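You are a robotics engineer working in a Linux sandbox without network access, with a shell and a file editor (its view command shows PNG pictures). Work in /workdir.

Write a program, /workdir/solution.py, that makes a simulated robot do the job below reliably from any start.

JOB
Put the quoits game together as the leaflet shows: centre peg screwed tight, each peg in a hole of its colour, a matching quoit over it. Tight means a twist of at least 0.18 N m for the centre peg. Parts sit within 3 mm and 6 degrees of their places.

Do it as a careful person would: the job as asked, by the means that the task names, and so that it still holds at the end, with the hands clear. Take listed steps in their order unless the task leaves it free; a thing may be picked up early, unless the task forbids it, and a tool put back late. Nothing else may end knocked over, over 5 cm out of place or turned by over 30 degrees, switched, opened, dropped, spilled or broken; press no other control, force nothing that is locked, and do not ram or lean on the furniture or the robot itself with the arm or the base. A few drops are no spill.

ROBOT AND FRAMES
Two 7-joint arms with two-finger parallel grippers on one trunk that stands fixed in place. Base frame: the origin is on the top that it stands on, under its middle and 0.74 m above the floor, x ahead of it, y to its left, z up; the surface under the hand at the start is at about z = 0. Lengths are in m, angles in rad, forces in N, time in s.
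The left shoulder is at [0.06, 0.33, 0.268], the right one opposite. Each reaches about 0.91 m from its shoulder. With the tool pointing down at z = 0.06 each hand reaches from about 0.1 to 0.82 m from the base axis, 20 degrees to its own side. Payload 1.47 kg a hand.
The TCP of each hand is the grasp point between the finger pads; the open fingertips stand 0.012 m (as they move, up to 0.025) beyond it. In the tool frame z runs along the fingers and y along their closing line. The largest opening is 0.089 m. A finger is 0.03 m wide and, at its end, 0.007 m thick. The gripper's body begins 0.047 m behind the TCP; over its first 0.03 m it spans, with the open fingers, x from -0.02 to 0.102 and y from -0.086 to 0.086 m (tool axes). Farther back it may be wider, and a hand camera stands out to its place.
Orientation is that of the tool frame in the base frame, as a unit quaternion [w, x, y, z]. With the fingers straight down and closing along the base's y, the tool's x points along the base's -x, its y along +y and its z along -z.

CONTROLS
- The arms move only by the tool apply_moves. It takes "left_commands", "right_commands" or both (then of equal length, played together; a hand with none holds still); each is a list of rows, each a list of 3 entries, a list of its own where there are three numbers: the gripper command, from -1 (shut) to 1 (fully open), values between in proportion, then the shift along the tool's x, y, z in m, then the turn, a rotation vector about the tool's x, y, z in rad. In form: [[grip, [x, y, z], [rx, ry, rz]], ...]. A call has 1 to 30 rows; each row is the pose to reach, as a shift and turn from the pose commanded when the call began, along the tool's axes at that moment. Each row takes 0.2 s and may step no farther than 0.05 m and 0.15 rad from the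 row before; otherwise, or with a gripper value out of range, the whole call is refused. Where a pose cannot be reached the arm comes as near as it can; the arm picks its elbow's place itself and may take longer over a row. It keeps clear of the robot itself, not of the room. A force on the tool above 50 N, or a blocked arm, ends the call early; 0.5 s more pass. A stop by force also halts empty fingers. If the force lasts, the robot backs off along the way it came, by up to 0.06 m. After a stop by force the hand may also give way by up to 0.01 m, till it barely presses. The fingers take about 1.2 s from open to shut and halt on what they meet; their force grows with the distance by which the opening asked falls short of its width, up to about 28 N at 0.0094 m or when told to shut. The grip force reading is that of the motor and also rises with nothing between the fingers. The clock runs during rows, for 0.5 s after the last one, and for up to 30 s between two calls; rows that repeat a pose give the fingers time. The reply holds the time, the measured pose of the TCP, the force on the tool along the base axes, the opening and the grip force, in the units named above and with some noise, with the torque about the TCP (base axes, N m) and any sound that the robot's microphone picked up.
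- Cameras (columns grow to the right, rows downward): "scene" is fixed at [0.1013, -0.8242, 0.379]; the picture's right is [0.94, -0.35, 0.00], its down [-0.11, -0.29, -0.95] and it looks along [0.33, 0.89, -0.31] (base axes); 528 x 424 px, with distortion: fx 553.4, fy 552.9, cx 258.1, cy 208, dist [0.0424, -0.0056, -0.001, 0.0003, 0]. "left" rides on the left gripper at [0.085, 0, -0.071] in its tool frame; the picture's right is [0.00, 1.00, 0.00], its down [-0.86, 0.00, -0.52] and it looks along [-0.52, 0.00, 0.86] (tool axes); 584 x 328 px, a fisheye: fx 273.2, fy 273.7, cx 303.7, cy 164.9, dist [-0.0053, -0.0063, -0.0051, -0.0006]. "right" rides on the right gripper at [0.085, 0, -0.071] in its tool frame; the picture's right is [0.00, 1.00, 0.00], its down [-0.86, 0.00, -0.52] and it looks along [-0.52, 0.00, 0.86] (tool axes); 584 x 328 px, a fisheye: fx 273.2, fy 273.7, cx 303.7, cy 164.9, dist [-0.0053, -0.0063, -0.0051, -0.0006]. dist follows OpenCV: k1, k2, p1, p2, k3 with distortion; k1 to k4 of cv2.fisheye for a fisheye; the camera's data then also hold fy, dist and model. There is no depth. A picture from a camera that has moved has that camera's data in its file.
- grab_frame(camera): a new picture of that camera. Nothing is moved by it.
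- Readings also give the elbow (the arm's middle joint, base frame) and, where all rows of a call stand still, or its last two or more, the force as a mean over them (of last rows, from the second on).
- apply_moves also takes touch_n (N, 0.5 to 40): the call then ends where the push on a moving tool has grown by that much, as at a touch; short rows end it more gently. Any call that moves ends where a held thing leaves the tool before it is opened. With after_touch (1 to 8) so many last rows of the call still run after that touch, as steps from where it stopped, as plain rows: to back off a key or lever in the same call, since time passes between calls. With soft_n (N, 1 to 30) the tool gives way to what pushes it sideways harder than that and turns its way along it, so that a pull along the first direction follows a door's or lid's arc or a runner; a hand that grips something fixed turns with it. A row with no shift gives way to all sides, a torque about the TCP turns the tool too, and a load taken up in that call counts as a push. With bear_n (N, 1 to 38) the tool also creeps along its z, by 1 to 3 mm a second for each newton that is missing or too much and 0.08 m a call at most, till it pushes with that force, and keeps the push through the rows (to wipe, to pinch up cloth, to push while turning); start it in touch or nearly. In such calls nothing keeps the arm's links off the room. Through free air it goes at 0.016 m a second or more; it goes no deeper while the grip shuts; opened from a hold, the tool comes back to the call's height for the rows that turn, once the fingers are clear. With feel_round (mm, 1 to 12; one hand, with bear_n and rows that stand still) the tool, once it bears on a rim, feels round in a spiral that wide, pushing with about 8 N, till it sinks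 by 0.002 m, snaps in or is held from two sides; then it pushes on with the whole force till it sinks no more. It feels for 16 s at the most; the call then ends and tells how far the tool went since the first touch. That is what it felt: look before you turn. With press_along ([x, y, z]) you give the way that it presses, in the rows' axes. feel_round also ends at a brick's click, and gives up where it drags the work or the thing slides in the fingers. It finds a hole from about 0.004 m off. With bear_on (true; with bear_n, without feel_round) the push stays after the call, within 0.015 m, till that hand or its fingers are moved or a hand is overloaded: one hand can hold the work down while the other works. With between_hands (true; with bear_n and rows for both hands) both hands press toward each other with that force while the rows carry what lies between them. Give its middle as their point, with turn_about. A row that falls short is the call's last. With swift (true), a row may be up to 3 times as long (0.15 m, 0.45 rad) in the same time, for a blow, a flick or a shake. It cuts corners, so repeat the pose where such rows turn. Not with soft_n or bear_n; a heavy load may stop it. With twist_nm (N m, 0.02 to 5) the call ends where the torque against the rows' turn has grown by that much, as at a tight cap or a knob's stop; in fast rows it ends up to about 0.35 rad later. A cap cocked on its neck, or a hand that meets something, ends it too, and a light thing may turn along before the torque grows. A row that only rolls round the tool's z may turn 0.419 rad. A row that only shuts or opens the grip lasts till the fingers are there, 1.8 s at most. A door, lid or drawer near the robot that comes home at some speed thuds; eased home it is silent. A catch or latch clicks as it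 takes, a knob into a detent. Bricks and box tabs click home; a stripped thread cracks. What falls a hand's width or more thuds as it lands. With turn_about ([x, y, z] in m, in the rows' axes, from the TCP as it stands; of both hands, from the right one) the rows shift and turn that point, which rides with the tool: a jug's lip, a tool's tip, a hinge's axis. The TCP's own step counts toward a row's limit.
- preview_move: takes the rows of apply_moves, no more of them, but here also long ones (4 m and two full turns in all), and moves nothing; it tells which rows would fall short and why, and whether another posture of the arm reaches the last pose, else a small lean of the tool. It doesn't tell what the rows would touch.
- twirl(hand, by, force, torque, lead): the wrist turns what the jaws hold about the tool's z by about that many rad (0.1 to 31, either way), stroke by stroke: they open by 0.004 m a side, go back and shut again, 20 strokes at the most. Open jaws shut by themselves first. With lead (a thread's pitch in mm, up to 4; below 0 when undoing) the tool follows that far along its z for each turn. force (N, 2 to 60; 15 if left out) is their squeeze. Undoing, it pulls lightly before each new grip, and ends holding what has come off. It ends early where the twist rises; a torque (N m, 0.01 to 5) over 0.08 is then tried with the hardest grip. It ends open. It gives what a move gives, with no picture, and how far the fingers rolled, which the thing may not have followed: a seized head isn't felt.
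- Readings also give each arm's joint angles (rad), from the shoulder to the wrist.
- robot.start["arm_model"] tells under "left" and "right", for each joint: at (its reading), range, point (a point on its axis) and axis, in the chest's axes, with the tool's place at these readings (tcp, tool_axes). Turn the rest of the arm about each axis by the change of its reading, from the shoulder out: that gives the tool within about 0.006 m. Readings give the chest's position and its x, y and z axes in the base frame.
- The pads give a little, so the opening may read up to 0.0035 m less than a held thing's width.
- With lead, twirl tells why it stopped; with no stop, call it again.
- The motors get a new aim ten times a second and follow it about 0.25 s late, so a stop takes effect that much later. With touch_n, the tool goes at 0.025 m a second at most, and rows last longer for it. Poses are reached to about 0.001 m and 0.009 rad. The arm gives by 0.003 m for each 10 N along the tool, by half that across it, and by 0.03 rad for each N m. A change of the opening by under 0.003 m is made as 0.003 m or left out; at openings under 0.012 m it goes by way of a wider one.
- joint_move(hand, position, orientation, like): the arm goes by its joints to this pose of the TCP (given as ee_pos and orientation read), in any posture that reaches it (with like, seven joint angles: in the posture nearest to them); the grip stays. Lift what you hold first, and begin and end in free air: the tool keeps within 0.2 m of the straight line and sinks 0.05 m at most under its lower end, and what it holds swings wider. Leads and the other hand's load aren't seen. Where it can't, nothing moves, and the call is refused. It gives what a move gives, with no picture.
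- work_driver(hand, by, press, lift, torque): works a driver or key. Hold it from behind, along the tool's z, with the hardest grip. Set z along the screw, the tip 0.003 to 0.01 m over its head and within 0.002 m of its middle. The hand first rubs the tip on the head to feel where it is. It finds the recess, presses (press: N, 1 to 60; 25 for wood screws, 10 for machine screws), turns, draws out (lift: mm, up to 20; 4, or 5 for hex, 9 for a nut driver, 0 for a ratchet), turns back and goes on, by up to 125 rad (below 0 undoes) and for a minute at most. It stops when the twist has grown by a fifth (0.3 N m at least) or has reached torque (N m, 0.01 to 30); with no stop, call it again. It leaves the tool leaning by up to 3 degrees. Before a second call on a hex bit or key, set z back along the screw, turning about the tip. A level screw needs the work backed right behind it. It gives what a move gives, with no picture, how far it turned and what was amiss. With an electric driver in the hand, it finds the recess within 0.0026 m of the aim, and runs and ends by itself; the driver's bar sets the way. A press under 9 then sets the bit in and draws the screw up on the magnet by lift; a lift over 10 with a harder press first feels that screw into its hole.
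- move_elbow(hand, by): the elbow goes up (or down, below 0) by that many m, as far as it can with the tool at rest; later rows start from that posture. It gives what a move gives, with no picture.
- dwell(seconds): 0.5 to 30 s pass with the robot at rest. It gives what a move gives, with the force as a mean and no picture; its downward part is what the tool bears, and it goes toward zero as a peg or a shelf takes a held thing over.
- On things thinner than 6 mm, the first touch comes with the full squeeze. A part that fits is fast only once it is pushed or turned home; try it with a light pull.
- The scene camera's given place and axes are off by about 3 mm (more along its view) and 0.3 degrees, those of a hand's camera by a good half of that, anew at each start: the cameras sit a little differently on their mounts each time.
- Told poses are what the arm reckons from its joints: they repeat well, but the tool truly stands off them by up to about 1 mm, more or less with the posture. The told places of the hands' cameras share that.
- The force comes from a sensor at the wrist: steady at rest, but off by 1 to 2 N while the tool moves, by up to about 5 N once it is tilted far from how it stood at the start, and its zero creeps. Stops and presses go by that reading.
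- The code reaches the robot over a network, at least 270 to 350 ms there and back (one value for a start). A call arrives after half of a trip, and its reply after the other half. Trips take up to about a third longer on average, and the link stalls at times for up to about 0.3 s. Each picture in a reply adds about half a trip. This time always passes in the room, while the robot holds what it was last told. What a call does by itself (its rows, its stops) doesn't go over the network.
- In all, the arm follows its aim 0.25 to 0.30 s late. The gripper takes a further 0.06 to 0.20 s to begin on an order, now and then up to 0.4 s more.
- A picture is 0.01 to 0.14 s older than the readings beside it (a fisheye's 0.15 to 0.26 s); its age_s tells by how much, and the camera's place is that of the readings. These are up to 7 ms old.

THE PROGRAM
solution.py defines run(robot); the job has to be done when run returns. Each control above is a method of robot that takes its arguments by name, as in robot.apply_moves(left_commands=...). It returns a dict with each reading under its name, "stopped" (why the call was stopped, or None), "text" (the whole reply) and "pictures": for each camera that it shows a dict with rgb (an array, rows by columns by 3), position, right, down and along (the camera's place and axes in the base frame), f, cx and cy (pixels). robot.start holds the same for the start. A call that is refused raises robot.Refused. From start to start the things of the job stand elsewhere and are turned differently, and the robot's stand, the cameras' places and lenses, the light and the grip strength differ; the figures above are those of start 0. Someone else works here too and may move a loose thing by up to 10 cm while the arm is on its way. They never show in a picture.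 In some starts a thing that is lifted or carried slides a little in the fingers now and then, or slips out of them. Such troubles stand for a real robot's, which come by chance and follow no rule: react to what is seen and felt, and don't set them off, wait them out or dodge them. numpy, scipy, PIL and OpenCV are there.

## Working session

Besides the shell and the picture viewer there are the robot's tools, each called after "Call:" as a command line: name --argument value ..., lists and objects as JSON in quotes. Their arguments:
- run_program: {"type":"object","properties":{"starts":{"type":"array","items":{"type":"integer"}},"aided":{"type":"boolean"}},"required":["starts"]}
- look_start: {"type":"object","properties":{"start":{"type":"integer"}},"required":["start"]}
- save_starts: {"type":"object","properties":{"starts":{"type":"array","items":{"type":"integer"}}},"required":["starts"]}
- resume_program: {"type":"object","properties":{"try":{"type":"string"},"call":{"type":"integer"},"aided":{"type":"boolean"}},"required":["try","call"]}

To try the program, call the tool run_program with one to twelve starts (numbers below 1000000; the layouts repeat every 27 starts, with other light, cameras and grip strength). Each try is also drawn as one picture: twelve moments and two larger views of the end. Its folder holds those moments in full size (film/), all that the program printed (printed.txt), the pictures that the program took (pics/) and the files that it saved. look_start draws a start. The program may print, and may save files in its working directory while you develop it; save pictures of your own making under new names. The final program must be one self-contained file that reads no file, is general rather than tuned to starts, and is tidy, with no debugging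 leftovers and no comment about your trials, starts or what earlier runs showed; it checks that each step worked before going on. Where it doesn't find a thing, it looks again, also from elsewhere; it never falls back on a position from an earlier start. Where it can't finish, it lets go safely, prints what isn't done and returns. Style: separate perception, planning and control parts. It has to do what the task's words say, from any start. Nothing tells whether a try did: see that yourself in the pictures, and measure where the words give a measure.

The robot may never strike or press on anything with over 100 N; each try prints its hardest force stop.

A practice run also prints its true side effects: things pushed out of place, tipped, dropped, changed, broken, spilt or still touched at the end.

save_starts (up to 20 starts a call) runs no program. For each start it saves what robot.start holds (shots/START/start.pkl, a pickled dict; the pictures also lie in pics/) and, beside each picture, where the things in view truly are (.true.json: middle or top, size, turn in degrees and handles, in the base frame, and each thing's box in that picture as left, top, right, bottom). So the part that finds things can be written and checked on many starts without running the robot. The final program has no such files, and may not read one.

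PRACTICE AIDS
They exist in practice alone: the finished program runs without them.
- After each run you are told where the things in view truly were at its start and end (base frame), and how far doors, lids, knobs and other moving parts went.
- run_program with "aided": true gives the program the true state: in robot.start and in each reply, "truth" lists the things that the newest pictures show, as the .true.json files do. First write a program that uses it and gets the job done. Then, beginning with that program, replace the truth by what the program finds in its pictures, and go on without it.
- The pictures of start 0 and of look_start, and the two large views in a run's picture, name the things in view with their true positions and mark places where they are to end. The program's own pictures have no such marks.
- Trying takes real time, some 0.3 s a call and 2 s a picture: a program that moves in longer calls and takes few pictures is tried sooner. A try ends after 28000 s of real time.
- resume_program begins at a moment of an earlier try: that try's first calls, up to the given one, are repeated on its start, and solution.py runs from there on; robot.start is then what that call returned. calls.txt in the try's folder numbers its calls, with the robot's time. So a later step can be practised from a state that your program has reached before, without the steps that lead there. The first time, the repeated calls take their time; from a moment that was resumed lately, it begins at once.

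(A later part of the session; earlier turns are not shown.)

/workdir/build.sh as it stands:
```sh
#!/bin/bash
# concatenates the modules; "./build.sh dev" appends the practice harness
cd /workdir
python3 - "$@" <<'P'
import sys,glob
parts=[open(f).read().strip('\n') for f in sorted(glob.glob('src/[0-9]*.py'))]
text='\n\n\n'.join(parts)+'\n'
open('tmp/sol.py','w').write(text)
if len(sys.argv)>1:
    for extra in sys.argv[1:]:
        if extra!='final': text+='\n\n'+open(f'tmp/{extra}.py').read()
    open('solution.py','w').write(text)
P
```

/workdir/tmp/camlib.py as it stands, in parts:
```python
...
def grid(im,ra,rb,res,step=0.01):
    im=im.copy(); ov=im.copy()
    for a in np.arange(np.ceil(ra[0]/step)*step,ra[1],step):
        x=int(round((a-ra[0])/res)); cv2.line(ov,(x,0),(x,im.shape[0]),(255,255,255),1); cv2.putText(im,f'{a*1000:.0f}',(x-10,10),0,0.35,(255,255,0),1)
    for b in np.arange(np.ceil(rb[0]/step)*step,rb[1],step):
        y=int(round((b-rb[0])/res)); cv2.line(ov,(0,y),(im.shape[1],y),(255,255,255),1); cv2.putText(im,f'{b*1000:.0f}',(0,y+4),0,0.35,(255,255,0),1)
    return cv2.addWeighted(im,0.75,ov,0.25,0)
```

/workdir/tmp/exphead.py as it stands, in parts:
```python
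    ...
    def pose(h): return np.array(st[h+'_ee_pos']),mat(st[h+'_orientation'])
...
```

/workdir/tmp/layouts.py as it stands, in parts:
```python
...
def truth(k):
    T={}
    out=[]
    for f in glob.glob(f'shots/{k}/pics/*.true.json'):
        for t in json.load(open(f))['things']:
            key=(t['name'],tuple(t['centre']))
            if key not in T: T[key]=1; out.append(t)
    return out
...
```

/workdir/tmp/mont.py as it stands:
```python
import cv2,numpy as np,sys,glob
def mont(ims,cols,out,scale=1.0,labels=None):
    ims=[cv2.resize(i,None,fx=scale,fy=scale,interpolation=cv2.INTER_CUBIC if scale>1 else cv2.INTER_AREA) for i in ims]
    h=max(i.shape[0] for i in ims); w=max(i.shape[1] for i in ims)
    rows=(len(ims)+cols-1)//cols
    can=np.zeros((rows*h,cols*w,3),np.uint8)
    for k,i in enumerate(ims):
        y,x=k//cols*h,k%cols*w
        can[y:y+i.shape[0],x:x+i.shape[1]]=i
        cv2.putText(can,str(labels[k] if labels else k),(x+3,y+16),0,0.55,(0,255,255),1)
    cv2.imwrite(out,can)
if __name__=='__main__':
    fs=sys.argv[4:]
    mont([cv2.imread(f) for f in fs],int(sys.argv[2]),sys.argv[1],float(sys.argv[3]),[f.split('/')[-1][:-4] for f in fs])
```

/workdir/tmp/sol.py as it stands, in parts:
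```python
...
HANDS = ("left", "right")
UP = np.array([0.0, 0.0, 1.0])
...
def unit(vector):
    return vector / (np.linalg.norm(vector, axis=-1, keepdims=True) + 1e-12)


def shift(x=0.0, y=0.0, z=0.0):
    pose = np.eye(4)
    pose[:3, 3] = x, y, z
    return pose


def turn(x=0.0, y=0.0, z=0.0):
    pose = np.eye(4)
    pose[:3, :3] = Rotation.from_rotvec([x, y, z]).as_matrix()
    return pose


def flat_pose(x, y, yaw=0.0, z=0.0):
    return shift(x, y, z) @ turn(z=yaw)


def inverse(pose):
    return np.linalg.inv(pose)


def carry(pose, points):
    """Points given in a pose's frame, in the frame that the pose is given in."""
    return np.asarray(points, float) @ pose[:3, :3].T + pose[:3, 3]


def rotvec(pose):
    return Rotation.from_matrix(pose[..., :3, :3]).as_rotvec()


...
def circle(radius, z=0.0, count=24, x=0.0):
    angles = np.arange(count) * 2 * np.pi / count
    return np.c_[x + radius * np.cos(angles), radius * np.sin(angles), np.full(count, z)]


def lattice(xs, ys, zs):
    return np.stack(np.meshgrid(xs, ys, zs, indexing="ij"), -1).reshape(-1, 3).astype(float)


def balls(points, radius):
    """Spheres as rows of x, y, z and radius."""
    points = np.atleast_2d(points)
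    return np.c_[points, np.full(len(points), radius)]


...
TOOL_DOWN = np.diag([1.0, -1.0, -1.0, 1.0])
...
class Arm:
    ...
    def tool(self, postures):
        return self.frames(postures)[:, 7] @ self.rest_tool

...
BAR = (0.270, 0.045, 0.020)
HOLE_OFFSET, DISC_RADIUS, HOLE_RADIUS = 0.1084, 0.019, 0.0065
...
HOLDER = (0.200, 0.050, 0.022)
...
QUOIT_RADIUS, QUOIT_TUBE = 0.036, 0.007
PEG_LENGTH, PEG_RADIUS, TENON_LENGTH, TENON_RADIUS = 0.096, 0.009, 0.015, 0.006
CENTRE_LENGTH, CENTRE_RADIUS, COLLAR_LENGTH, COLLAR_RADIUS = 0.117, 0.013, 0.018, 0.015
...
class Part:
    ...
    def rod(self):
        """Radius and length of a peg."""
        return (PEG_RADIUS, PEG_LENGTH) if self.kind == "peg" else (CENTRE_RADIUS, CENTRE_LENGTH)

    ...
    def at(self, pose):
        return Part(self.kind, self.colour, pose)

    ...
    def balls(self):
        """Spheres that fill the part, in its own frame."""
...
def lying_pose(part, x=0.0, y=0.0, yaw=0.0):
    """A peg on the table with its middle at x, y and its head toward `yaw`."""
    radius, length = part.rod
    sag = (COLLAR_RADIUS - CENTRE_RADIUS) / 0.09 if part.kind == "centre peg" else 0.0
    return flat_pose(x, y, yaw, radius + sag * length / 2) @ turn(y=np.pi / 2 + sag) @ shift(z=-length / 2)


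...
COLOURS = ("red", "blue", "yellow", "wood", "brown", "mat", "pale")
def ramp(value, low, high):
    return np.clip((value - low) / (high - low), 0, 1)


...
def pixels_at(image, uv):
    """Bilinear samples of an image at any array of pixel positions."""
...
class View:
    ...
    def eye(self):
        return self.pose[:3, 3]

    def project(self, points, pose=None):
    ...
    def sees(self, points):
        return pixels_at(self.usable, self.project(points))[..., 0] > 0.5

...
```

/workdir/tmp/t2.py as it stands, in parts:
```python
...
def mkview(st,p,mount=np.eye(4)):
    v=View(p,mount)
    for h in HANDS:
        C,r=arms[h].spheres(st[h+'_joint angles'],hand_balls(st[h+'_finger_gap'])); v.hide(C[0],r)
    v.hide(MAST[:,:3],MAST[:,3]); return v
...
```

View /workdir/tmp/a.jpg

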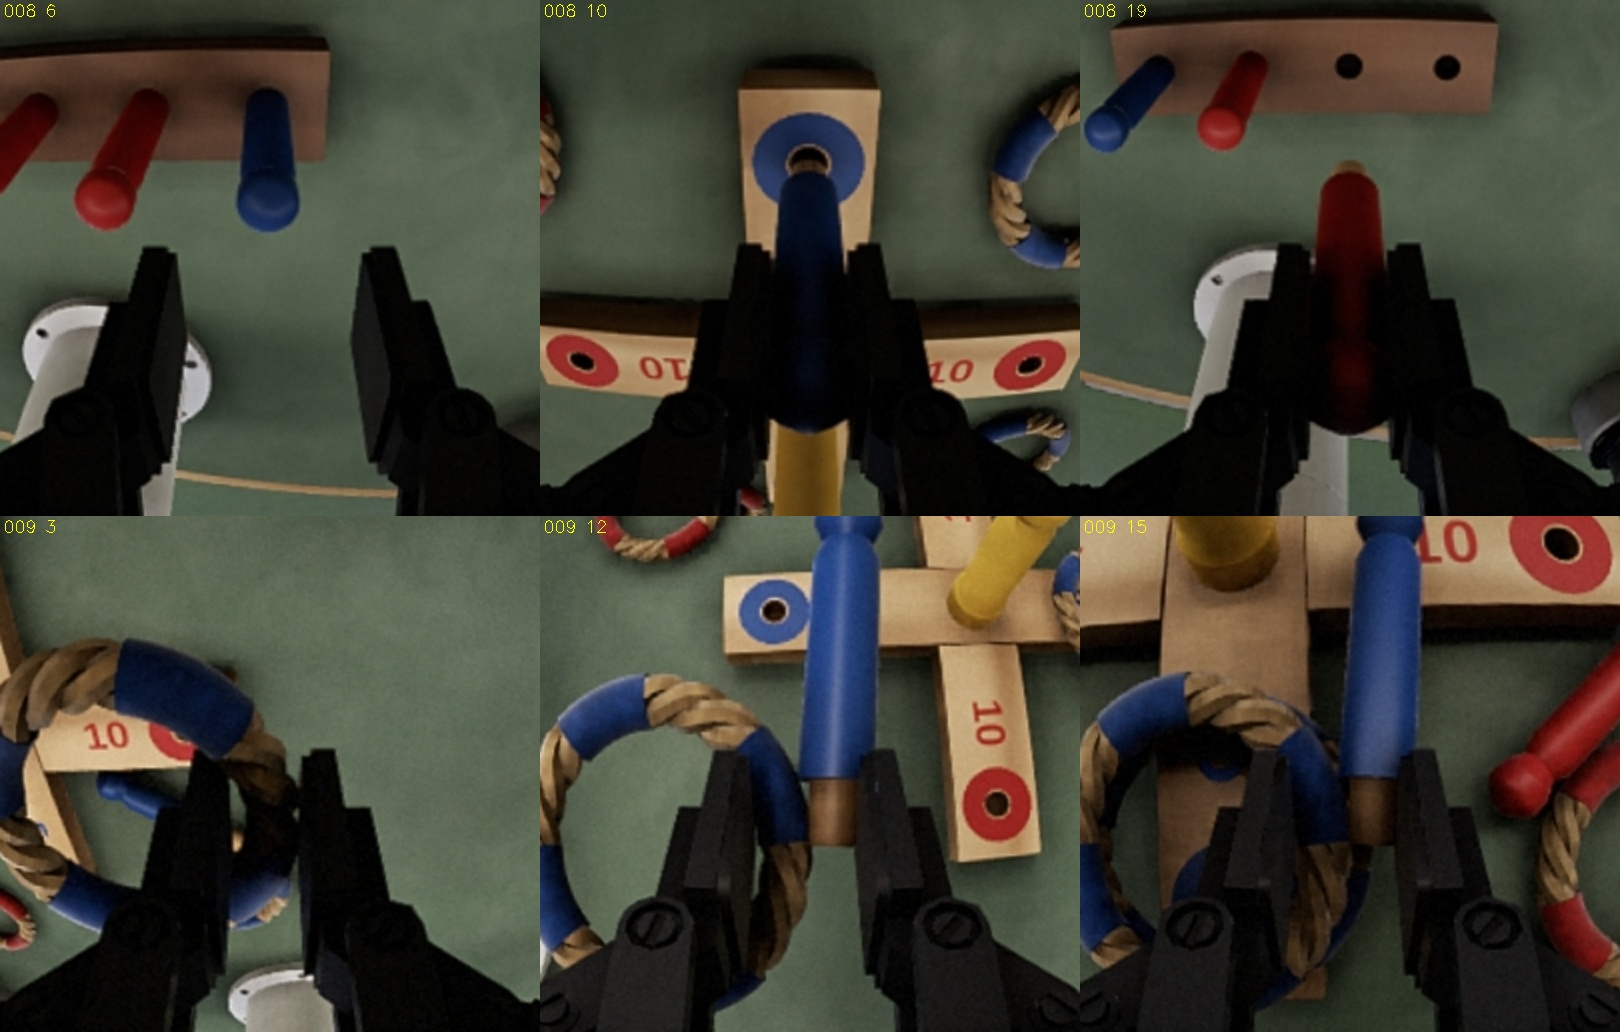

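```bash
cd /workdir; cat > src/50_edges.py <<'E'
# ---- Exact poses from edges -------------------------------------------------

@dataclass
class Outline:
    """Edge points in a part's frame, their tangents, the way out of the part, and the colours inside."""
    points: np.ndarray
    along: np.ndarray
    out: np.ndarray
    colours: dict

    def where(self, keep):
        return Outline(self.points[keep], self.along[keep], self.out[keep], self.colours)


def tube_outline(centres, along, radius, eye, colours):
    along = np.broadcast_to(along, centres.shape)
    sight = eye - centres
    sight = sight - along * np.sum(sight * along, axis=1, keepdims=True)
    tip = np.minimum(radius / np.linalg.norm(sight, axis=1, keepdims=True), 0.9)
    side = np.cross(along, unit(sight)) * np.sqrt(1 - tip ** 2)
    out = np.vstack([unit(sight) * tip + side, unit(sight) * tip - side])
    return Outline(np.vstack([centres, centres]) + radius * out, np.vstack([along, along]), out, colours)


def rod_outline(start, end, radius, eye, colours):
    return tube_outline(lattice([0], [0], np.arange(start, end, 0.003)), UP, radius, eye, colours)


def foot_outline(z, radius, eye, colours):
    """The stretch of a cylinder's lower rim that stands out against the background."""
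    out = circle(1.0, 0.0, 40)
    rim = Outline(radius * out + z * UP, np.cross(UP, out), out - UP, colours)
    facing = np.sum(out * unit(eye - rim.points), axis=1)
    return rim.where(facing > 0.05 if eye[2] > z else facing < -0.05)


def head_outline(z, radius, eye, colours):
    sight = unit(eye - z * UP)
    across = unit(np.cross(sight, UP + 1e-6))
    out = circle(1.0, 0.0, 32)[:, :2] @ np.array([across, np.cross(sight, across)])
    return Outline(z * UP + radius * out, np.cross(sight, out), out, colours).where(out[:, 2] > -0.05)


def disc_outline(x, colour):
    out = circle(1.0, 0.0, 40)
    return Outline(circle(DISC_RADIUS, BAR[2], 40, x), np.cross(UP, out), out, {colour: 1.0})


def top_outline(size, xs, colours):
    """Stretches of the edges of a block's top."""
    sides = lattice(np.r_[-xs, xs], [-size[1] / 2, size[1] / 2], [size[2]])
    ends = lattice([-size[0] / 2, size[0] / 2], np.linspace(-0.35, 0.35, 4) * size[1], [size[2]])
    out = np.vstack([np.sign(sides) * [0, 1, 0], np.sign(ends) * [1, 0, 0]])
    return Outline(np.vstack([sides, ends]), np.cross(UP, out), out, colours)


def outlines_of(part, eye):
    """The part's edges as seen from a point in its own frame."""
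    own = {part.colour: 1.0}
    if part.kind == "bar":
        return [disc_outline(HOLE_OFFSET, part.colour), disc_outline(-HOLE_OFFSET, part.colour),
                top_outline(BAR, np.linspace(0.03, 0.085, 8), {"wood": 1.0, "brown": -0.7})]
    if part.kind == "holder":
        return [top_outline(HOLDER, np.linspace(0.005, 0.095, 8), {"wood": 1.0})]
    if part.kind == "quoit":
        centres = circle(QUOIT_RADIUS, QUOIT_TUBE, 48)
        return [tube_outline(centres, unit(np.cross(UP, centres)), QUOIT_TUBE, eye, {part.colour: 1.0, "wood": 1.0})]
    if part.kind == "centre peg":
        return [foot_outline(0.0, COLLAR_RADIUS, eye, own), rod_outline(0.002, COLLAR_LENGTH - 0.001, COLLAR_RADIUS, eye, own),
                rod_outline(COLLAR_LENGTH + 0.005, 0.089, CENTRE_RADIUS, eye, own),
                head_outline(CENTRE_LENGTH - CENTRE_RADIUS, CENTRE_RADIUS, eye, own)]
    outlines = [foot_outline(TENON_LENGTH, PEG_RADIUS, eye, own), rod_outline(TENON_LENGTH + 0.002, 0.075, PEG_RADIUS, eye, own),
                head_outline(PEG_LENGTH - PEG_RADIUS, PEG_RADIUS, eye, own)]
    in_a_hole = not part.lying and part.pose[2, 3] < 0.012
    return outlines if in_a_hole else outlines + [foot_outline(0.0, TENON_RADIUS, eye, {"wood": 1.0})]


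@dataclass
class Edges:
    """Outline points matched to a picture: where each was found, and how far it is trusted."""
    view: View
    points: np.ndarray
    found: np.ndarray
    normals: np.ndarray
    weights: np.ndarray

    def misses(self, pose, camera=None):
        return np.sum((self.view.project(carry(pose, self.points), camera) - self.found) * self.normals, axis=1)

    def support(self, pose):
        """The share of the outline in view that lies on an edge."""
        if len(self.points) < 12:
            return 0.0
        return np.mean((self.weights > 0.2) & (np.abs(self.misses(pose)) < 1.2))


def match_edges(view, pose, outlines, reach):
    """Looks across the outlines, `reach` pixels each way, for where the part's colours end."""
    steps = np.arange(-reach - 3.5, reach + 3.51, 0.5)
    matched = []
    for outline in outlines:
        outline = outline.where(view.sees(carry(pose, outline.points)) if len(outline.points) else [])
        if not len(outline.points):
            continue
        uv, ahead, beyond = (view.project(carry(pose, outline.points + 1e-4 * way)) for way in (0, outline.along, outline.out))
        normals = unit((ahead - uv)[:, ::-1] * [1, -1])
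        normals *= np.sign(np.sum(normals * (beyond - uv), axis=1, keepdims=True))
        lines = uv[:, None] + steps[:, None] * normals[:, None]
        inside = pixels_at(view.shares, lines) @ np.array([outline.colours.get(colour, 0.0) for colour in COLOURS])
        drop = (inside[:, :-8] - inside[:, 8:])[:, 3:-3]
        rough = np.argmax(drop * (1 - 0.3 * (steps[7:-7] / reach) ** 2), axis=1) + 7
        shade = np.sqrt(pixels_at(view.rgb, lines))
        rows = np.arange(len(uv))[:, None]
        window = rough[:, None] + np.arange(-5, 6)
        contrast = shade[rows[:, 0], rough + 6] - shade[rows[:, 0], rough - 6]
        slope = np.sum((shade[rows, window + 1] - shade[rows, window - 1]) * unit(contrast)[:, None], axis=-1)
        slope = np.maximum(slope - 0.5 * slope.max(axis=1, keepdims=True), 0) + 1e-9
        offset = np.sum(slope * steps[window], axis=1) / slope.sum(axis=1)
        weights = ramp(drop[rows[:, 0], rough - 7], 0.15, 0.5) * ramp(np.linalg.norm(contrast, axis=1), 0.3, 1.2)
        matched.append((outline.points, uv + offset[:, None] * normals, normals, weights))
    empty = (np.zeros((0, 3)), np.zeros((0, 2)), np.zeros((0, 2)), np.zeros(0))
    return Edges(view, *map(np.concatenate, zip(empty, *matched)))


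def match_part(view, part, reach):
    return match_edges(view, part.pose, outlines_of(part, carry(inverse(part.pose), view.eye)), reach)


def adjust(misses, weights, spreads, start, scale):
    """Robust least squares for unknowns that are expected within `spreads` of zero."""
    values = np.array(start, float)
    free = np.flatnonzero(spreads)
    for _ in range(4):
        miss = misses(values)
        slopes = np.array([misses(values + 1e-5 * np.eye(len(values))[k]) - miss for k in free]).T / 1e-5
        trust = weights / (1 + (miss / scale) ** 2) ** 2 / scale ** 2
        prior = 1 / np.asarray(spreads)[free] ** 2
        values[free] -= np.linalg.solve(slopes.T @ (slopes * trust[:, None]) + np.diag(prior),
                                        slopes.T @ (trust * miss) + prior * values[free])
    return values


def nudge(values):
    return shift(*values[:3]) @ turn(*values[3:])


ON_TABLE = (0.01, 0.01, 0, 0, 0, 0.1)
IN_HAND = (0.006, 0.002, 0.003, 0.03, 0.1, 0.03)
MOUNT = (0.0015, 0.0015, 0.002, 0.003, 0.003, 0.003)


def fit(view, part, spreads=ON_TABLE, frame=None, reaches=(7, 4, 2, 2), outlines=None):
    """Shifts and turns a part, along and about the axes of `frame`, onto its edges in a picture.

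    Returns the support that the edges give, and the part in its new pose.
    """
    frame = shift(*part.middle) if frame is None else frame
    local, values = inverse(frame) @ part.pose, np.zeros(6)
    for reach in reaches:
        edges = match_edges(view, part.pose, outlines, reach) if outlines else match_part(view, part, reach)
        if edges.weights.sum() < 5:
            return 0.0, part
        values = adjust(lambda v: edges.misses(frame @ nudge(v) @ local), edges.weights, spreads, values, 0.45 * reach)
        part = part.at(frame @ nudge(values) @ local)
    return edges.support(part.pose), part


def calibrate(views, parts, mount):
    """The camera's true place on its mount: the one at which all views agree on where the parts are."""
    poses, values = [part.pose for part in parts], np.zeros(6 + 3 * len(parts))
    values[:6] = np.r_[mount[:3, 3], rotvec(mount)]

    def placed(v, k):
        return poses[k] @ flat_pose(*v[6 + 3 * k:9 + 3 * k])

    for reach in (4, 2, 2):
        seen = []
        for view in views:
            view.pose = view.given @ nudge(values[:6])
            seen += [(k, match_part(view, part.at(placed(values, k)), reach)) for k, part in enumerate(parts)
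                     if np.linalg.norm(part.middle - view.eye) < min(0.6, 1.8 * view.eye[2])]
        seen = [(k, edges) for k, edges in seen if edges.weights.sum() > 15]
        if not seen:
            return mount
        values = adjust(lambda v: np.concatenate([e.misses(placed(v, k), e.view.given @ nudge(v[:6])) for k, e in seen]),
                        0.2 * np.concatenate([edges.weights for _, edges in seen]),
                        np.r_[MOUNT, [0.01, 0.01, 0.05] * len(parts)], values, 0.4 * reach)
    for view in views:
        view.pose = view.given @ nudge(values[:6])
    return nudge(values[:6])
E
./build.sh; cat > tmp/dbg.py <<'E'
import sys,pickle,time; sys.path.insert(0,'/workdir/tmp')
from t2 import *
def tpart(t):
    n=t['name'];c=np.array(t['centre']);yaw=np.radians(t['yaw'])
    if 'bar' in n: return Part('bar','red' if 'lower' in n else 'blue',flat_pose(c[0],c[1],yaw,t['foot_top_z'][0]))
    if 'quoit' in n: return Part('quoit',n.split()[0],shift(c[0],c[1],c[2]-.007))
    if 'holder' in n: return Part('holder','brown',flat_pose(c[0],c[1],yaw))
    if n=='leaflet': return None
    p=Part('centre peg','yellow',shift()) if 'centre' in n else Part('peg',n.split()[0],shift())
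    return p.at(lying_pose(p,c[0],c[1],yaw) if t['tilt']>60 else shift(c[0],c[1],c[2]-p.rod[1]/2))
def draw(view,parts,S=4,pad=15,reach=2):
    im=cv2.resize(view.rgb[...,::-1].astype(np.uint8),None,fx=S,fy=S,interpolation=cv2.INTER_CUBIC)
    im=(255*(im/255.)**0.7).astype(np.uint8); U=[]
    for p in parts:
        e=match_part(view,p,reach); uv=view.project(carry(p.pose,e.points)); U.append(uv)
        for a,b,w in zip(uv,e.found,e.weights):
            cv2.circle(im,tuple(np.round((a+.5)*S-.5).astype(int)),1,(255,255,255),-1)
            if w>.2: cv2.circle(im,tuple(np.round((b+.5)*S-.5).astype(int)),1,(0,255,0),-1)
    U=np.vstack(U)
    if not len(U): return im[:50,:50]
    lo=np.maximum(U.min(0)-pad,0).astype(int)*S; hi=(U.max(0)+pad).astype(int)*S
    return im[lo[1]:hi[1],lo[0]:hi[0]]
def fitin(im,w=500,h=420):
    s=min(w/im.shape[1],h/im.shape[0]); return cv2.resize(im,None,fx=s,fy=s,interpolation=cv2.INTER_AREA if s<1 else cv2.INTER_CUBIC)
def toolof(st,h):
    T=shift(*st[h+'_ee_pos']);w,x,y,z=st[h+'_orientation'];T[:3,:3]=Rotation.from_quat([x,y,z,w]).as_matrix();return T
E
cat > tmp/t3.py <<'E'
from dbg import *
from layouts import truth
T=[p for p in map(tpart,truth(0)) if p]
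L=pickle.load(open('runs/004_start0/log.pkl','rb'))
M={}
for h in HANDS:
    V=[mkview(e[1],e[2]) for e in L if e[0]==h]; t=time.time()
    M[h]=calibrate(V,[p for p in T if p.kind in('bar','quoit')],np.eye(4)); print(h,len(V),(M[h][:3,3]*1000).round(2),(rotvec(M[h])*1000).round(1),time.time()-t)
    for p in T:
        out=[]
        for v in V:
            if np.linalg.norm(p.middle-v.eye)<0.36:
                s,q=fit(v,p)
                if s>0.3: out.append('%.2f(%.1f %.1f)'%(s,*(q.middle-p.middle)[:2]*1000))
        if out: print('  ',p.name,' '.join(out[:9]))
pickle.dump(M,open('tmp/mount0.pkl','wb'))
ims=[]
def best(kind):
    c=[(np.linalg.norm(p.middle-np.array(e[2]['position'])),i,j) for i,e in enumerate(L) if e[0]!='scene' for j,p in enumerate(T) if p.kind==kind and mkview(e[1],e[2]).sees(carry(p.pose,p.balls()[:,:3])).all()]
    _,i,j=min(c); v=mkview(L[i][1],L[i][2],M[L[i][0]]); s,q=fit(v,T[j]); ims.append(fitin(draw(v,[q])))
for k in('bar','centre peg','quoit','peg'): best(k)
L8=pickle.load(open('runs/008_start0/log.pkl','rb'))
for i,col in((10,'blue'),(19,'red')):
    e=L8[i]; v=mkview(e[1],e[2],M['left']); tool=toolof(e[1],'left'); p=Part('peg',col,tool@shift(z=.083)@TOOL_DOWN)
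    s,q=fit(v,p,IN_HAND,tool); G=inverse(tool)@q.pose; print(s,(G[:3,3]*1000).round(1),G[:3,2].round(3)); ims.append(fitin(draw(v,[q])))
mont(ims,3,'tmp/a.jpg')
E
python3 tmp/t3.py
```

```text
left 7 [ 0.3   0.33 -1.23] [-0.8  2.9  0.3] 0.45787572860717773
   lower bar 0.92(2.2 -1.2) 0.98(0.1 -0.7) 1.00(0.3 -0.8) 1.00(0.3 -0.6)
   upper bar 1.00(0.5 0.6) 1.00(0.9 0.7) 1.00(0.8 0.2) 0.96(0.8 0.0) 0.99(0.8 0.4) 1.00(0.7 0.4) 1.00(0.9 0.5)
   blue peg 1.00(1.1 1.2) 0.96(0.9 1.9) 0.97(0.9 2.3) 0.97(0.8 2.3)
   red peg 0.95(1.2 1.1) 0.89(0.7 1.8) 0.95(0.7 2.1) 0.93(0.6 2.3)
   red quoit 0.80(-1.2 1.0)
   red peg 0.97(1.4 -0.6) 0.96(0.8 0.6) 0.97(0.7 0.8) 0.96(0.7 0.9)
   blue peg 0.93(1.1 -0.7) 0.96(1.0 0.7) 0.98(1.0 0.7) 0.97(1.0 0.9)
   centre peg 1.00(-0.2 0.3) 1.00(0.0 -0.2) 1.00(-0.3 0.2) 0.99(-0.3 0.0) 0.99(-0.3 0.2)
   holder 0.50(-2.4 -0.8) 0.35(0.3 -0.1)
right 11 [0.98 1.78 3.12] [-1.1  0.7  0. ] 0.6202423572540283
   lower bar 1.00(0.2 0.1) 0.96(0.4 0.1) 0.95(0.2 -0.2) 0.98(0.3 0.6) 1.00(-0.1 0.2) 1.00(0.2 -0.1) 0.89(-0.1 -0.1) 0.95(0.4 -0.0) 1.00(0.3 -0.2)
   upper bar 1.00(0.4 2.2) 0.93(0.4 1.4)
   blue quoit 0.92(-1.3 -0.3)
   red peg 0.92(-0.6 1.8)
   red quoit 0.53(4.4 -1.2) 0.77(0.1 -0.4) 0.64(0.2 -0.7)
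   red peg 0.95(-0.1 0.8)
   red quoit 0.81(0.8 0.1) 0.80(0.8 -0.2) 0.71(-0.1 0.8) 0.81(0.8 0.5) 0.87(0.6 -0.1) 0.78(0.5 -0.1) 0.83(-1.7 -0.5) 0.81(0.4 -0.8)
   blue peg 1.00(-0.7 1.4) 1.00(-0.4 0.6) 1.00(-1.4 2.0) 1.00(0.0 1.1) 0.97(0.0 0.9)
   blue quoit 0.56(0.6 2.9) 0.84(1.0 0.6)
   centre peg 0.97(-0.4 0.1) 0.75(-0.6 0.2) 0.80(-0.5 0.7) 0.97(-0.9 0.7) 0.94(-0.7 0.1) 0.86(-0.2 -0.2) 1.00(-0.3 -0.3) 0.98(-0.4 0.1) 0.99(-0.3 0.0)
0.49333333333333335 [-2.6  0.8 85.5] [-0.023 -0.005 -1.   ]
0.8412698412698413 [-5.4  0.9 87.5] [ 0.034 -0.006 -0.999]
```

View /workdir/tmp/a.jpg

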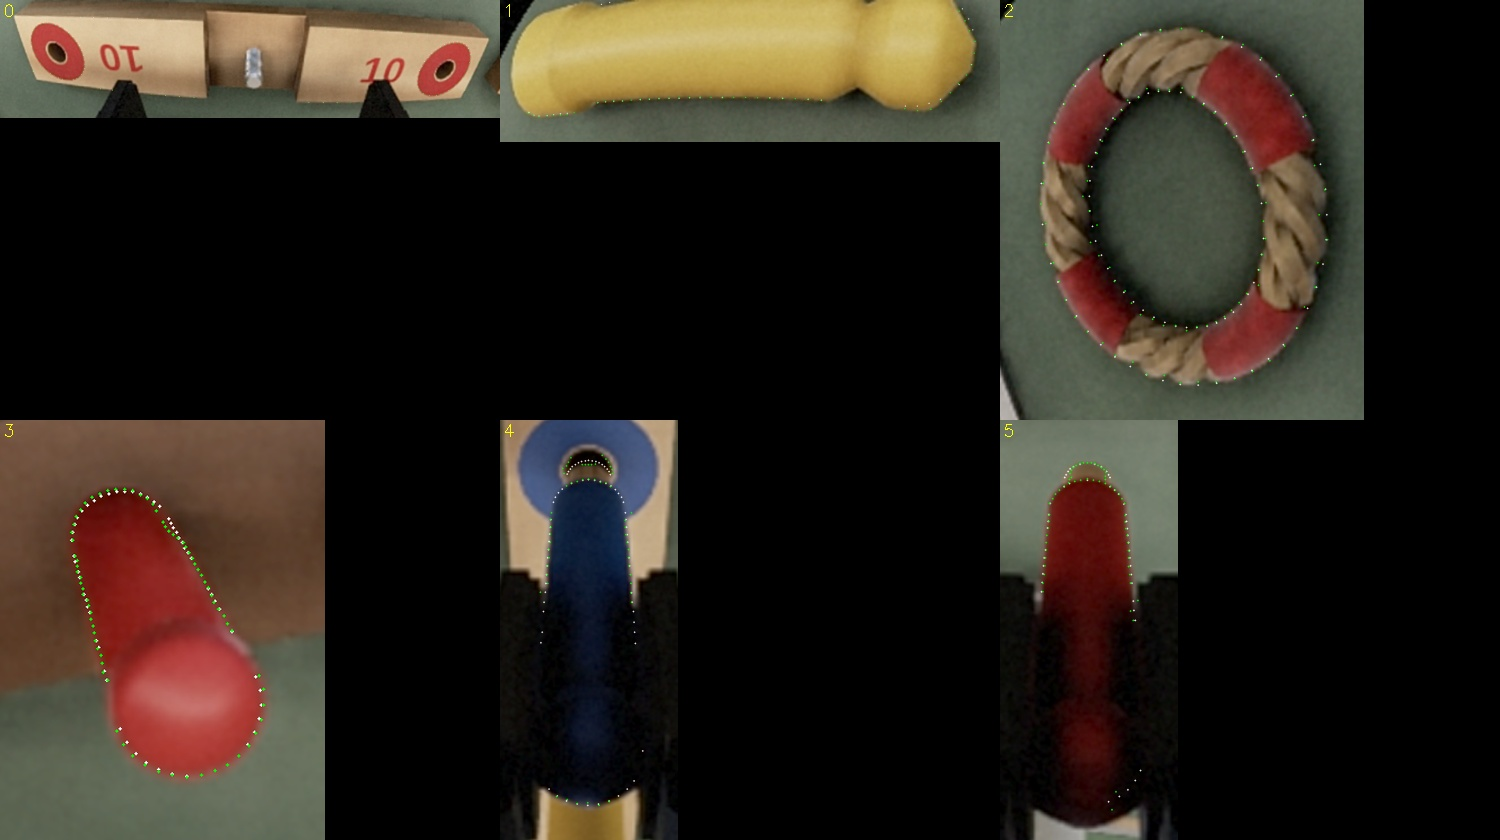

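```bash
cd /workdir; cat > tmp/t4.py <<'E'
from dbg import *
from camlib import grid
M=pickle.load(open('tmp/mount0.pkl','rb'))
L=pickle.load(open('runs/009_start0/log.pkl','rb'))
ims=[]
def plane(v,q,ra,rb,res):
    eye=carry(inverse(q.pose),v.eye); a=unit(np.cross(UP,eye))
    S=np.arange(*ra,res);Rr=np.arange(*rb,res)
    P=carry(q.pose,S[None,:,None]*UP+Rr[:,None,None]*a)
    uv=v.project(P).astype(np.float32); im=cv2.remap(v.rgb,uv[...,0],uv[...,1],cv2.INTER_CUBIC)
    im=(255*(np.clip(im,0,255)/255)**.7).astype(np.uint8)[...,::-1]
    return grid(np.ascontiguousarray(im),ra,rb,res,0.005)
e=L[12]; v=mkview(e[1],e[2],M['right']); print([t for t in e[1]['truth'] if t['name']=='blue peg'])
t=[t for t in e[1]['truth'] if t['name']=='blue peg' and t['centre'][2]>0.06][0]
best=max((fit(v,Part('peg','blue',shift(*t['centre'])@turn(z=y)@turn(y=np.pi/2)@shift(z=-.048)),(.005,.005,.003,.1,.1,.1)) for y in np.arange(0,6.28,.1)),key=lambda r:r[0]); print(best[0],best[1].middle,best[1].pose[:3,2])
ims.append(plane(v,best[1],(-.005,.1),(-.013,.013),.00008))
for i in (0,1,11):
    e=L[i]; v=mkview(e[1],e[2],M['right'])
    for t in e[1]['truth']:
        if t['name'] in('red peg','blue peg') and t['tilt']>60 and np.linalg.norm(v.eye-t['centre'])<.24:
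            p=tpart(t); s,q=max((fit(v,p.at(lying_pose(p,*t['centre'][:2],y)),(.005,.005,.001,.02,.02,.1)) for y in np.arange(0,6.28,.15)),key=lambda r:r[0]); print(i,s,q.middle,np.linalg.norm(v.eye-t['centre']))
            if s>.7 and len(ims)<3: ims.append(plane(v,q,(-.005,.1),(-.013,.013),.00008))
mont(ims,1,'tmp/a.jpg')
E
python3 tmp/t4.py
```

```text
[{'name': 'blue peg', 'centre': [0.232, 0.422, 0.055], 'size': [0.018, 0.018, 0.096], 'yaw': -77.0, 'tilt': 0, 'foot_top_z': [0.007, 0.103]}, {'name': 'blue peg', 'centre': [0.272, -0.229, 0.158], 'size': [0.018, 0.018, 0.096], 'yaw': 176.0, 'tilt': 91, 'foot_top_z': [0.147, 0.169]}]
0.8 [ 0.27281234 -0.22865872  0.15549092] [0.06334677 0.99599512 0.06309437]
1 0.8526315789473684 [ 0.40259935 -0.03609558  0.00857419] 0.20947642356488924
11 0.8658536585365854 [ 0.29760588 -0.24672707  0.00946908] 0.18413234326791636
```

View /workdir/tmp/a.jpg

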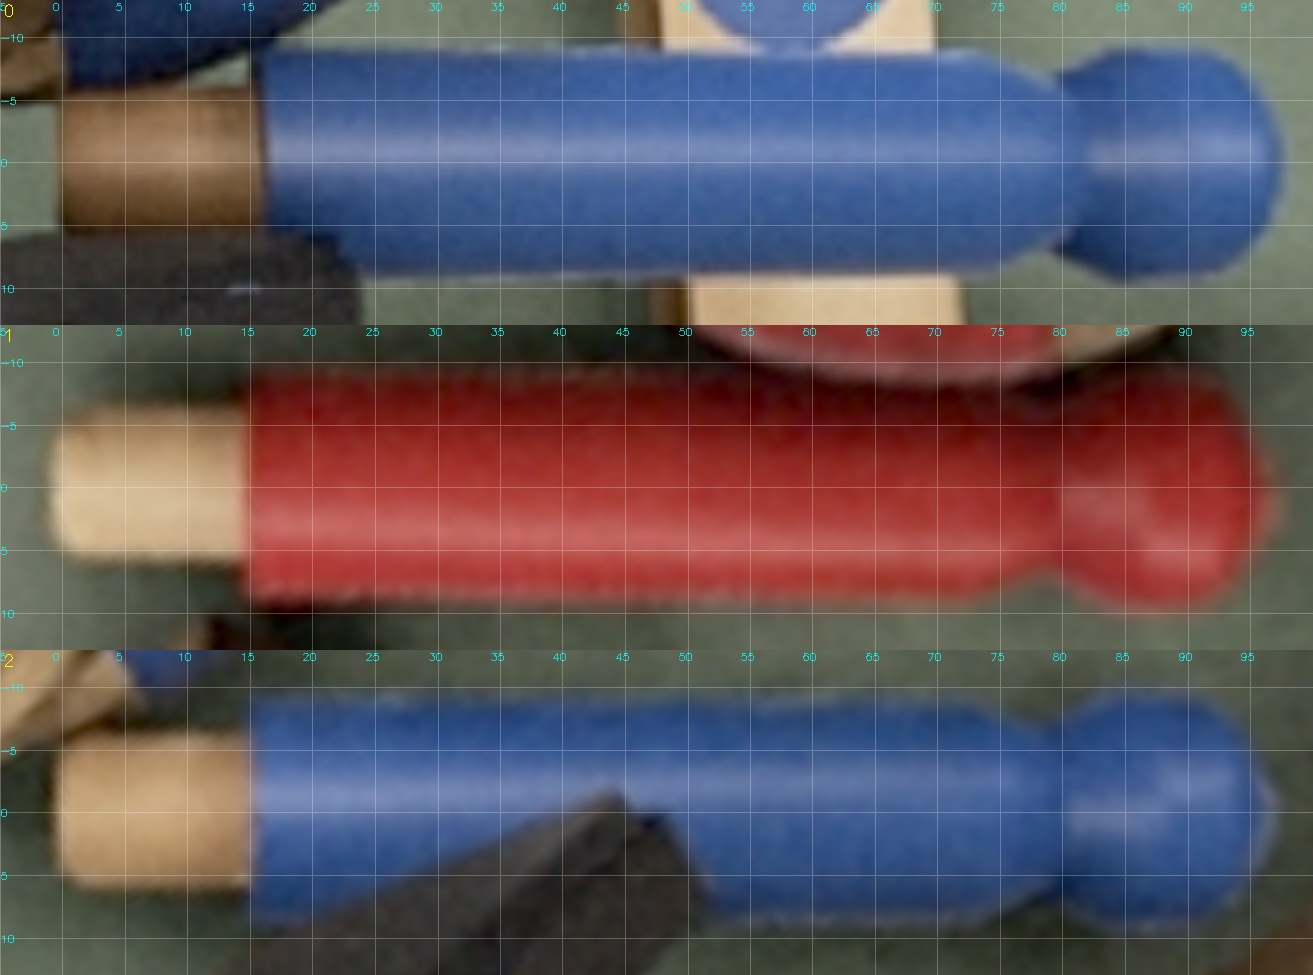

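```bash
cd /workdir
ls runs/008_start0 runs/007_start0; cut -c1-210 runs/008_start0/printed.txt | head -40; cut -c1-260 runs/008_start0/calls.txt | head -5
```

```text
runs/007_start0:
calls.txt
film
film.png
log.pkl
pics
printed.txt
solution.py

runs/008_start0:
calls.txt
film
film.png
log.pkl
pics
printed.txt
solution.py
back l [0.3355, -0.1476, 0.1181] F [-0.4, -0.2, 0.3] M [0.05, -0.04, -0.01] gap 0.0376 0.1  
      t 264.2 j7 1.716
turn l [0.3377, -0.1488, 0.117] F [-0.7, -0.2, 0.6] M [0.12, -0.14, -0.09] gap 0.0243 27.7 stopped in row 23 (left hand): the torque grew by the amount asked; the commanded pose is  
      t 271.9 j7 -2.44
  truth [([0.337, -0.149, 0.079], 15.0, 0)]
  truth [([0.337, -0.148, 0.01], -1.0, 0)]
tighten l [0.3381, -0.1508, 0.1167] F [-2.8, 4.3, 17.4] M [0.27, 0.02, 0.17] gap 0.0243 28.6  
      t 274.3 j7 -2.471
tighten l [0.3382, -0.1509, 0.1165] F [-2.4, 1.6, 13.1] M [0.16, -0.01, 0.26] gap 0.0243 27.6  
      t 275.7 j7 -2.515
tighten l [0.3383, -0.151, 0.1162] F [-2.8, 2.4, 14.9] M [0.14, 0.06, 0.26] gap 0.0249 27.9  
      t 277.0 j7 -2.559
tighten l [0.3382, -0.1513, 0.1161] F [-3.3, 2.0, 15.0] M [0.18, 0.0, 0.27] gap 0.0249 27.9  
      t 278.3 j7 -2.604
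tighten l [0.3383, -0.1515, 0.1158] F [-1.1, -0.1, 13.0] M [0.13, -0.04, 0.27] gap 0.0249 27.8  
      t 279.6 j7 -2.646
tighten l [0.3384, -0.1515, 0.1152] F [-1.2, 1.4, 14.2] M [0.16, -0.02, 0.2] gap 0.0249 27.6  
      t 280.9 j7 -2.69
tighten l [0.3385, -0.1517, 0.1148] F [-1.3, 0.8, 14.0] M [0.18, -0.06, 0.19] gap 0.0249 27.9  
      t 282.3 j7 -2.74
rest l [0.3385, -0.1517, 0.1148] F [-1.13, 1.0, 13.96] M [0.12, -0.05, 0.17] gap 0.0249 28.0  
  truth [([0.338, -0.15, 0.079], 10.0, 0)]
  truth [([0.338, -0.15, 0.01], -2.0, 0)]
  truth [([0.338, -0.15, 0.079], 10.0, 0)]
  truth [([0.338, -0.15, 0.01], -2.0, 0)]
grip peg l [0.2647, 0.276, 0.0903] F [-0.08, -0.62, 0.12] M [0.16, -0.02, 0.0] gap 0.0181 28.1  
pull l [0.2655, 0.2758, 0.0947] F [-0.2, -0.8, -0.2] M [0.14, -0.03, -0.01] gap 0.0181 28.6  
pull l [0.2651, 0.276, 0.114] F [-0.48, -0.48, -0.16] M [0.09, -0.03, -0.01] gap 0.0181 28.1  
  truth [([0.248, 0.349, 0.011], -77.0, 0)]
  truth [([0.232, 0.422, 0.055], -77.0, 0), ([0.265, 0.275, 0.179], -77.0, 0)]
   err [-0.1 -0.4  0.1] [-0.0021 -0.006   0.0009]
   err [ 0.2 -0.3 -0.1] [0.0021 0.004  0.0009]
  truth [([0.232, 0.422, 0.055], -77.0, 0), ([0.446, -0.154, 0.074], -92.0, 0)]
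peg touch l [0.4462, -0.1539, 0.0876] F [-0.3, -0.6, 0.7] M [0.09, -0.05, 0.0] gap 0.0181 27.7 stopped in row 13 (left hand): the force on the tool changed by as much as was asked; the  
  truth [([0.232, 0.422, 0.055], -77.0, 0), ([0.446, -0.154, 0.053], -92.0, 0)]
push l [0.4463, -0.1541, 0.0876] F [-0.1, -0.2, 0.5] M [0.08, 0.02, 0.0] gap 0.0181 27.7 stopped in row 5 (left hand): the force on the tool changed by as much as was asked; the c 
  truth [([0.232, 0.422, 0.055], -77.0, 0), ([0.446, -0.154, 0.053], -92.0, 1)]
bear l [0.4489, -0.1565, 0.087] F [-3.75, 4.06, 16.35] M [0.41, 0.15, 0.0] gap 0.0181 28.1  
  truth [([0.232, 0.422, 0.055], -77.0, 0), ([0.448, -0.157, 0.053], -92.0, 2)]
unload l [0.4487, -0.1562, 0.087] F [-0.5, 0.4, 10.1] M [0.19, -0.09, -0.01] gap 0.0181 27.7  
1 1.4 s apply_moves
2 4.5 s joint_move
3 6.2 s apply_moves
4 8.2 s apply_moves
5 10.5 s apply_moves
```

```bash
cd /workdir; sed -n '/S=np.array/,$p' runs/008_start0/solution.py | cut -c1-200 | head -22; grep -n -A22 'S=np.array' runs/007_start0/solution.py | cut -c1-200 | tail -22;  cut -c1-150 runs/007_start0/printed.txt | grep -v '^      t' | head -30
```

```text
    S=np.array([0.335,-0.145,0]); r='right'; l='left'; Z=np.array([0,0,1.])
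    def turn(h,a,step,tag,**kw):
        n=int(np.ceil(abs(a)/step)); rep(tag,h,robot.apply_moves(**{h+'_commands':[[G[h],[0,0,0],[0,0,a*(i+1)/n]] for i in range(n)]},**kw)); print('      t',st['time_s'],'j7',st[h+'_joint angles'][6]
    try:
        G[l]=-1
        S=np.array([0.3362,-0.1466,0.1175])
        for i in range(3):
            G[l]=-0.15; mv(l,pose(l)[0]+[0,0,0.006],hold=3); mv(l,S); mv(l,S); turn(l,-4.5 ,0.4,'back'); grip(l,0)
            turn(l,4.5,0.2,'turn',bear_n=12,twist_nm=0.12); s=st['stopped']; truth(l,'centre peg'); truth(l,'upper bar')
            if s: break
        for i in range(7):
            turn(l,0.05,0.025,'tighten',bear_n=15)
            if abs(st['left_moment'][2])>0.33: break
        still(l,'rest')
        truth(l,'centre peg'); T=truth(l,'upper bar')[0]
        G[l]=0; mv(l,pose(l)[0]+[0,0,0.006],hold=3); up(l,0.12)
        truth(l,'centre peg'); T=truth(l,'upper bar')[0]
        C=np.array(T['centre'][:2]+[0]); a=np.radians(T['yaw'])
        for k,(pp,ang,name) in enumerate([([0.265,0.276],0,'blue peg'),([0.254,0.325],np.pi/2,'red peg')]):
            R=down(np.radians(13)); p=np.array(pp+[0.090])
            jm(l,[0.3,0.1,0.25],R); jm(l,p+0.07*Z,R); grip(l,0.04); pic(l,'peg hover'); mv(l,p,R); pic(l,'peg around'); grip(l,0,'grip peg'); up(l,0.004,step=0.001,tag='pull'); up(l,0.02,step=0.004,ta
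            H=C+0.1084*np.array([np.cos(a+ang),np.sin(a+ang),0])
79:    S=np.array([0.335,-0.145,0]); r='right'; l='left'; Z=np.array([0,0,1.])
80-    def turn(h,a,step,tag,**kw):
81-        n=int(np.ceil(abs(a)/step)); rep(tag,h,robot.apply_moves(**{h+'_commands':[[G[h],[0,0,0],[0,0,a*(i+1)/n]] for i in range(n)]},**kw)); print('      t',st['time_s'],'j7',st[h+'_joint angles']
82-    try:
83-        G[l]=-1
84-        for i in range(8):
85-            st.update(robot.apply_moves(right_commands=[[1,[0.0003 if i<4 else 0,0,0],[0,0,0]]])); print(st['right_ee_pos'],st['right_orientation'],st['time_s'])
86-        for i in range(4):
87-            st.update(robot.apply_moves(right_commands=[[1,[-0.001,0,0],[0,0,0]]])); print(st['right_ee_pos'],st['right_orientation'],st['time_s'])
88-        for i in range(3):
89-            st.update(robot.dwell(seconds=1)); print(st['right_ee_pos'],st['right_orientation'],st['time_s'])
90-        still(l,'bear',n=5,bear_n=8); truth(l,'centre peg')
91-        turn(l,2.5,0.3,'turn',bear_n=10,twist_nm=0.15); truth(l,'centre peg'); truth(l,'upper bar')
92-        for i in range(7):
93-            grip(l,0.036); turn(l,-4.5 ,0.4,'back'); grip(l,0)
94-            turn(l,4.5,0.3,'turn',bear_n=12,twist_nm=0.15); s=st['stopped']; truth(l,'centre peg'); truth(l,'upper bar')
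95-            if s: break
96-        for i in range(6):
97-            turn(l,0.1,0.02,'tighten',bear_n=15,twist_nm=0.5)
98-        truth(l,'centre peg'); truth(l,'upper bar')
99-    finally:
100-        pickle.dump(log,open('log.pkl','wb'))
[0.2001, -0.5501, 0.3001] [-0.001, 0.878, -0.478, 0.001] 131.4
[0.2001, -0.5501, 0.3001] [-0.001, 0.878, -0.478, 0.001] 132.5
[0.201, -0.5504, 0.3002] [-0.001, 0.879, -0.477, 0.001] 133.7
[0.2004, -0.5515, 0.3] [-0.001, 0.878, -0.478, 0.001] 134.8
[0.2004, -0.5514, 0.3] [-0.001, 0.878, -0.478, 0.001] 135.9
[0.2004, -0.5514, 0.3] [-0.001, 0.878, -0.478, 0.001] 137.1
[0.2004, -0.5514, 0.3] [-0.001, 0.878, -0.478, 0.001] 138.2
[0.2004, -0.5514, 0.3] [-0.001, 0.878, -0.478, 0.001] 139.3
[0.2001, -0.5503, 0.3002] [-0.001, 0.878, -0.478, 0.001] 140.4
[0.1993, -0.5499, 0.3002] [-0.001, 0.878, -0.478, 0.001] 141.5
[0.1994, -0.549, 0.2999] [-0.001, 0.879, -0.477, 0.001] 142.6
[0.1982, -0.5486, 0.3] [-0.001, 0.878, -0.478, 0.001] 143.8
[0.1983, -0.5486, 0.3] [-0.001, 0.878, -0.478, 0.001] 145.6
[0.1983, -0.5486, 0.3] [-0.001, 0.878, -0.478, 0.001] 147.5
[0.1983, -0.5486, 0.3] [-0.001, 0.878, -0.478, 0.001] 149.4
bear l [0.3364, -0.1463, 0.1294] F [-1.04, 0.5, 6.43] M [0.23, -0.02, 0.01] gap 0.0243 27.4  {"left joints allow a turn about the tool's z of": [3.491
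  truth [([0.337, -0.147, 0.09], 56.0, 1)]
turn l [0.3358, -0.1458, 0.1219] F [-1.1, 2.4, 8.8] M [0.26, 0.04, 0.02] gap 0.0243 28.4  {"left joints allow a turn about the tool's z of": [1.396, -
  truth [([0.336, -0.146, 0.083], -87.0, 0)]
  truth [([0.336, -0.146, 0.01], -2.0, 0)]
back l [0.3353, -0.1444, 0.1161] F [-0.5, -0.2, 0.3] M [0.05, -0.08, -0.01] gap 0.0365 0.1  {"left joints allow a turn about the tool's z of": [5.934,
turn l [0.3349, -0.1457, 0.1151] F [-3.2, 3.7, 11.1] M [0.23, 0.04, 0.03] gap 0.0249 28.0  {"left joints allow a turn about the tool's z of": [1.396, 
  truth [([0.336, -0.146, 0.082], 15.0, 0)]
  truth [([0.336, -0.146, 0.01], -2.0, 0)]
back l [0.3353, -0.1449, 0.1083] F [-0.5, -0.3, 0.1] M [0.07, -0.07, 0.0] gap 0.0355 0.0  {"left joints allow a turn about the tool's z of": [5.934, -
turn l [0.3349, -0.1455, 0.1078] F [-2.7, 3.9, 11.4] M [0.23, 0.08, 0.02] gap 0.0243 27.5  {"left joints allow a turn about the tool's z of": [1.396, 
  truth [([0.336, -0.146, 0.081], 117.0, 0)]
  truth [([0.336, -0.146, 0.01], -2.0, 0)]
back l [0.3356, -0.1445, 0.1016] F [-0.5, -0.3, 0.2] M [0.06, -0.06, -0.01] gap 0.0365 0.1  {"left joints allow a turn about the tool's z of": [5.934,
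turn l [0.3348, -0.1455, 0.1008] F [-3.2, 4.1, 11.1] M [0.24, 0.02, 0.02] gap 0.0249 27.7  {"left joints allow a turn about the tool's z of": [1.396, 
```

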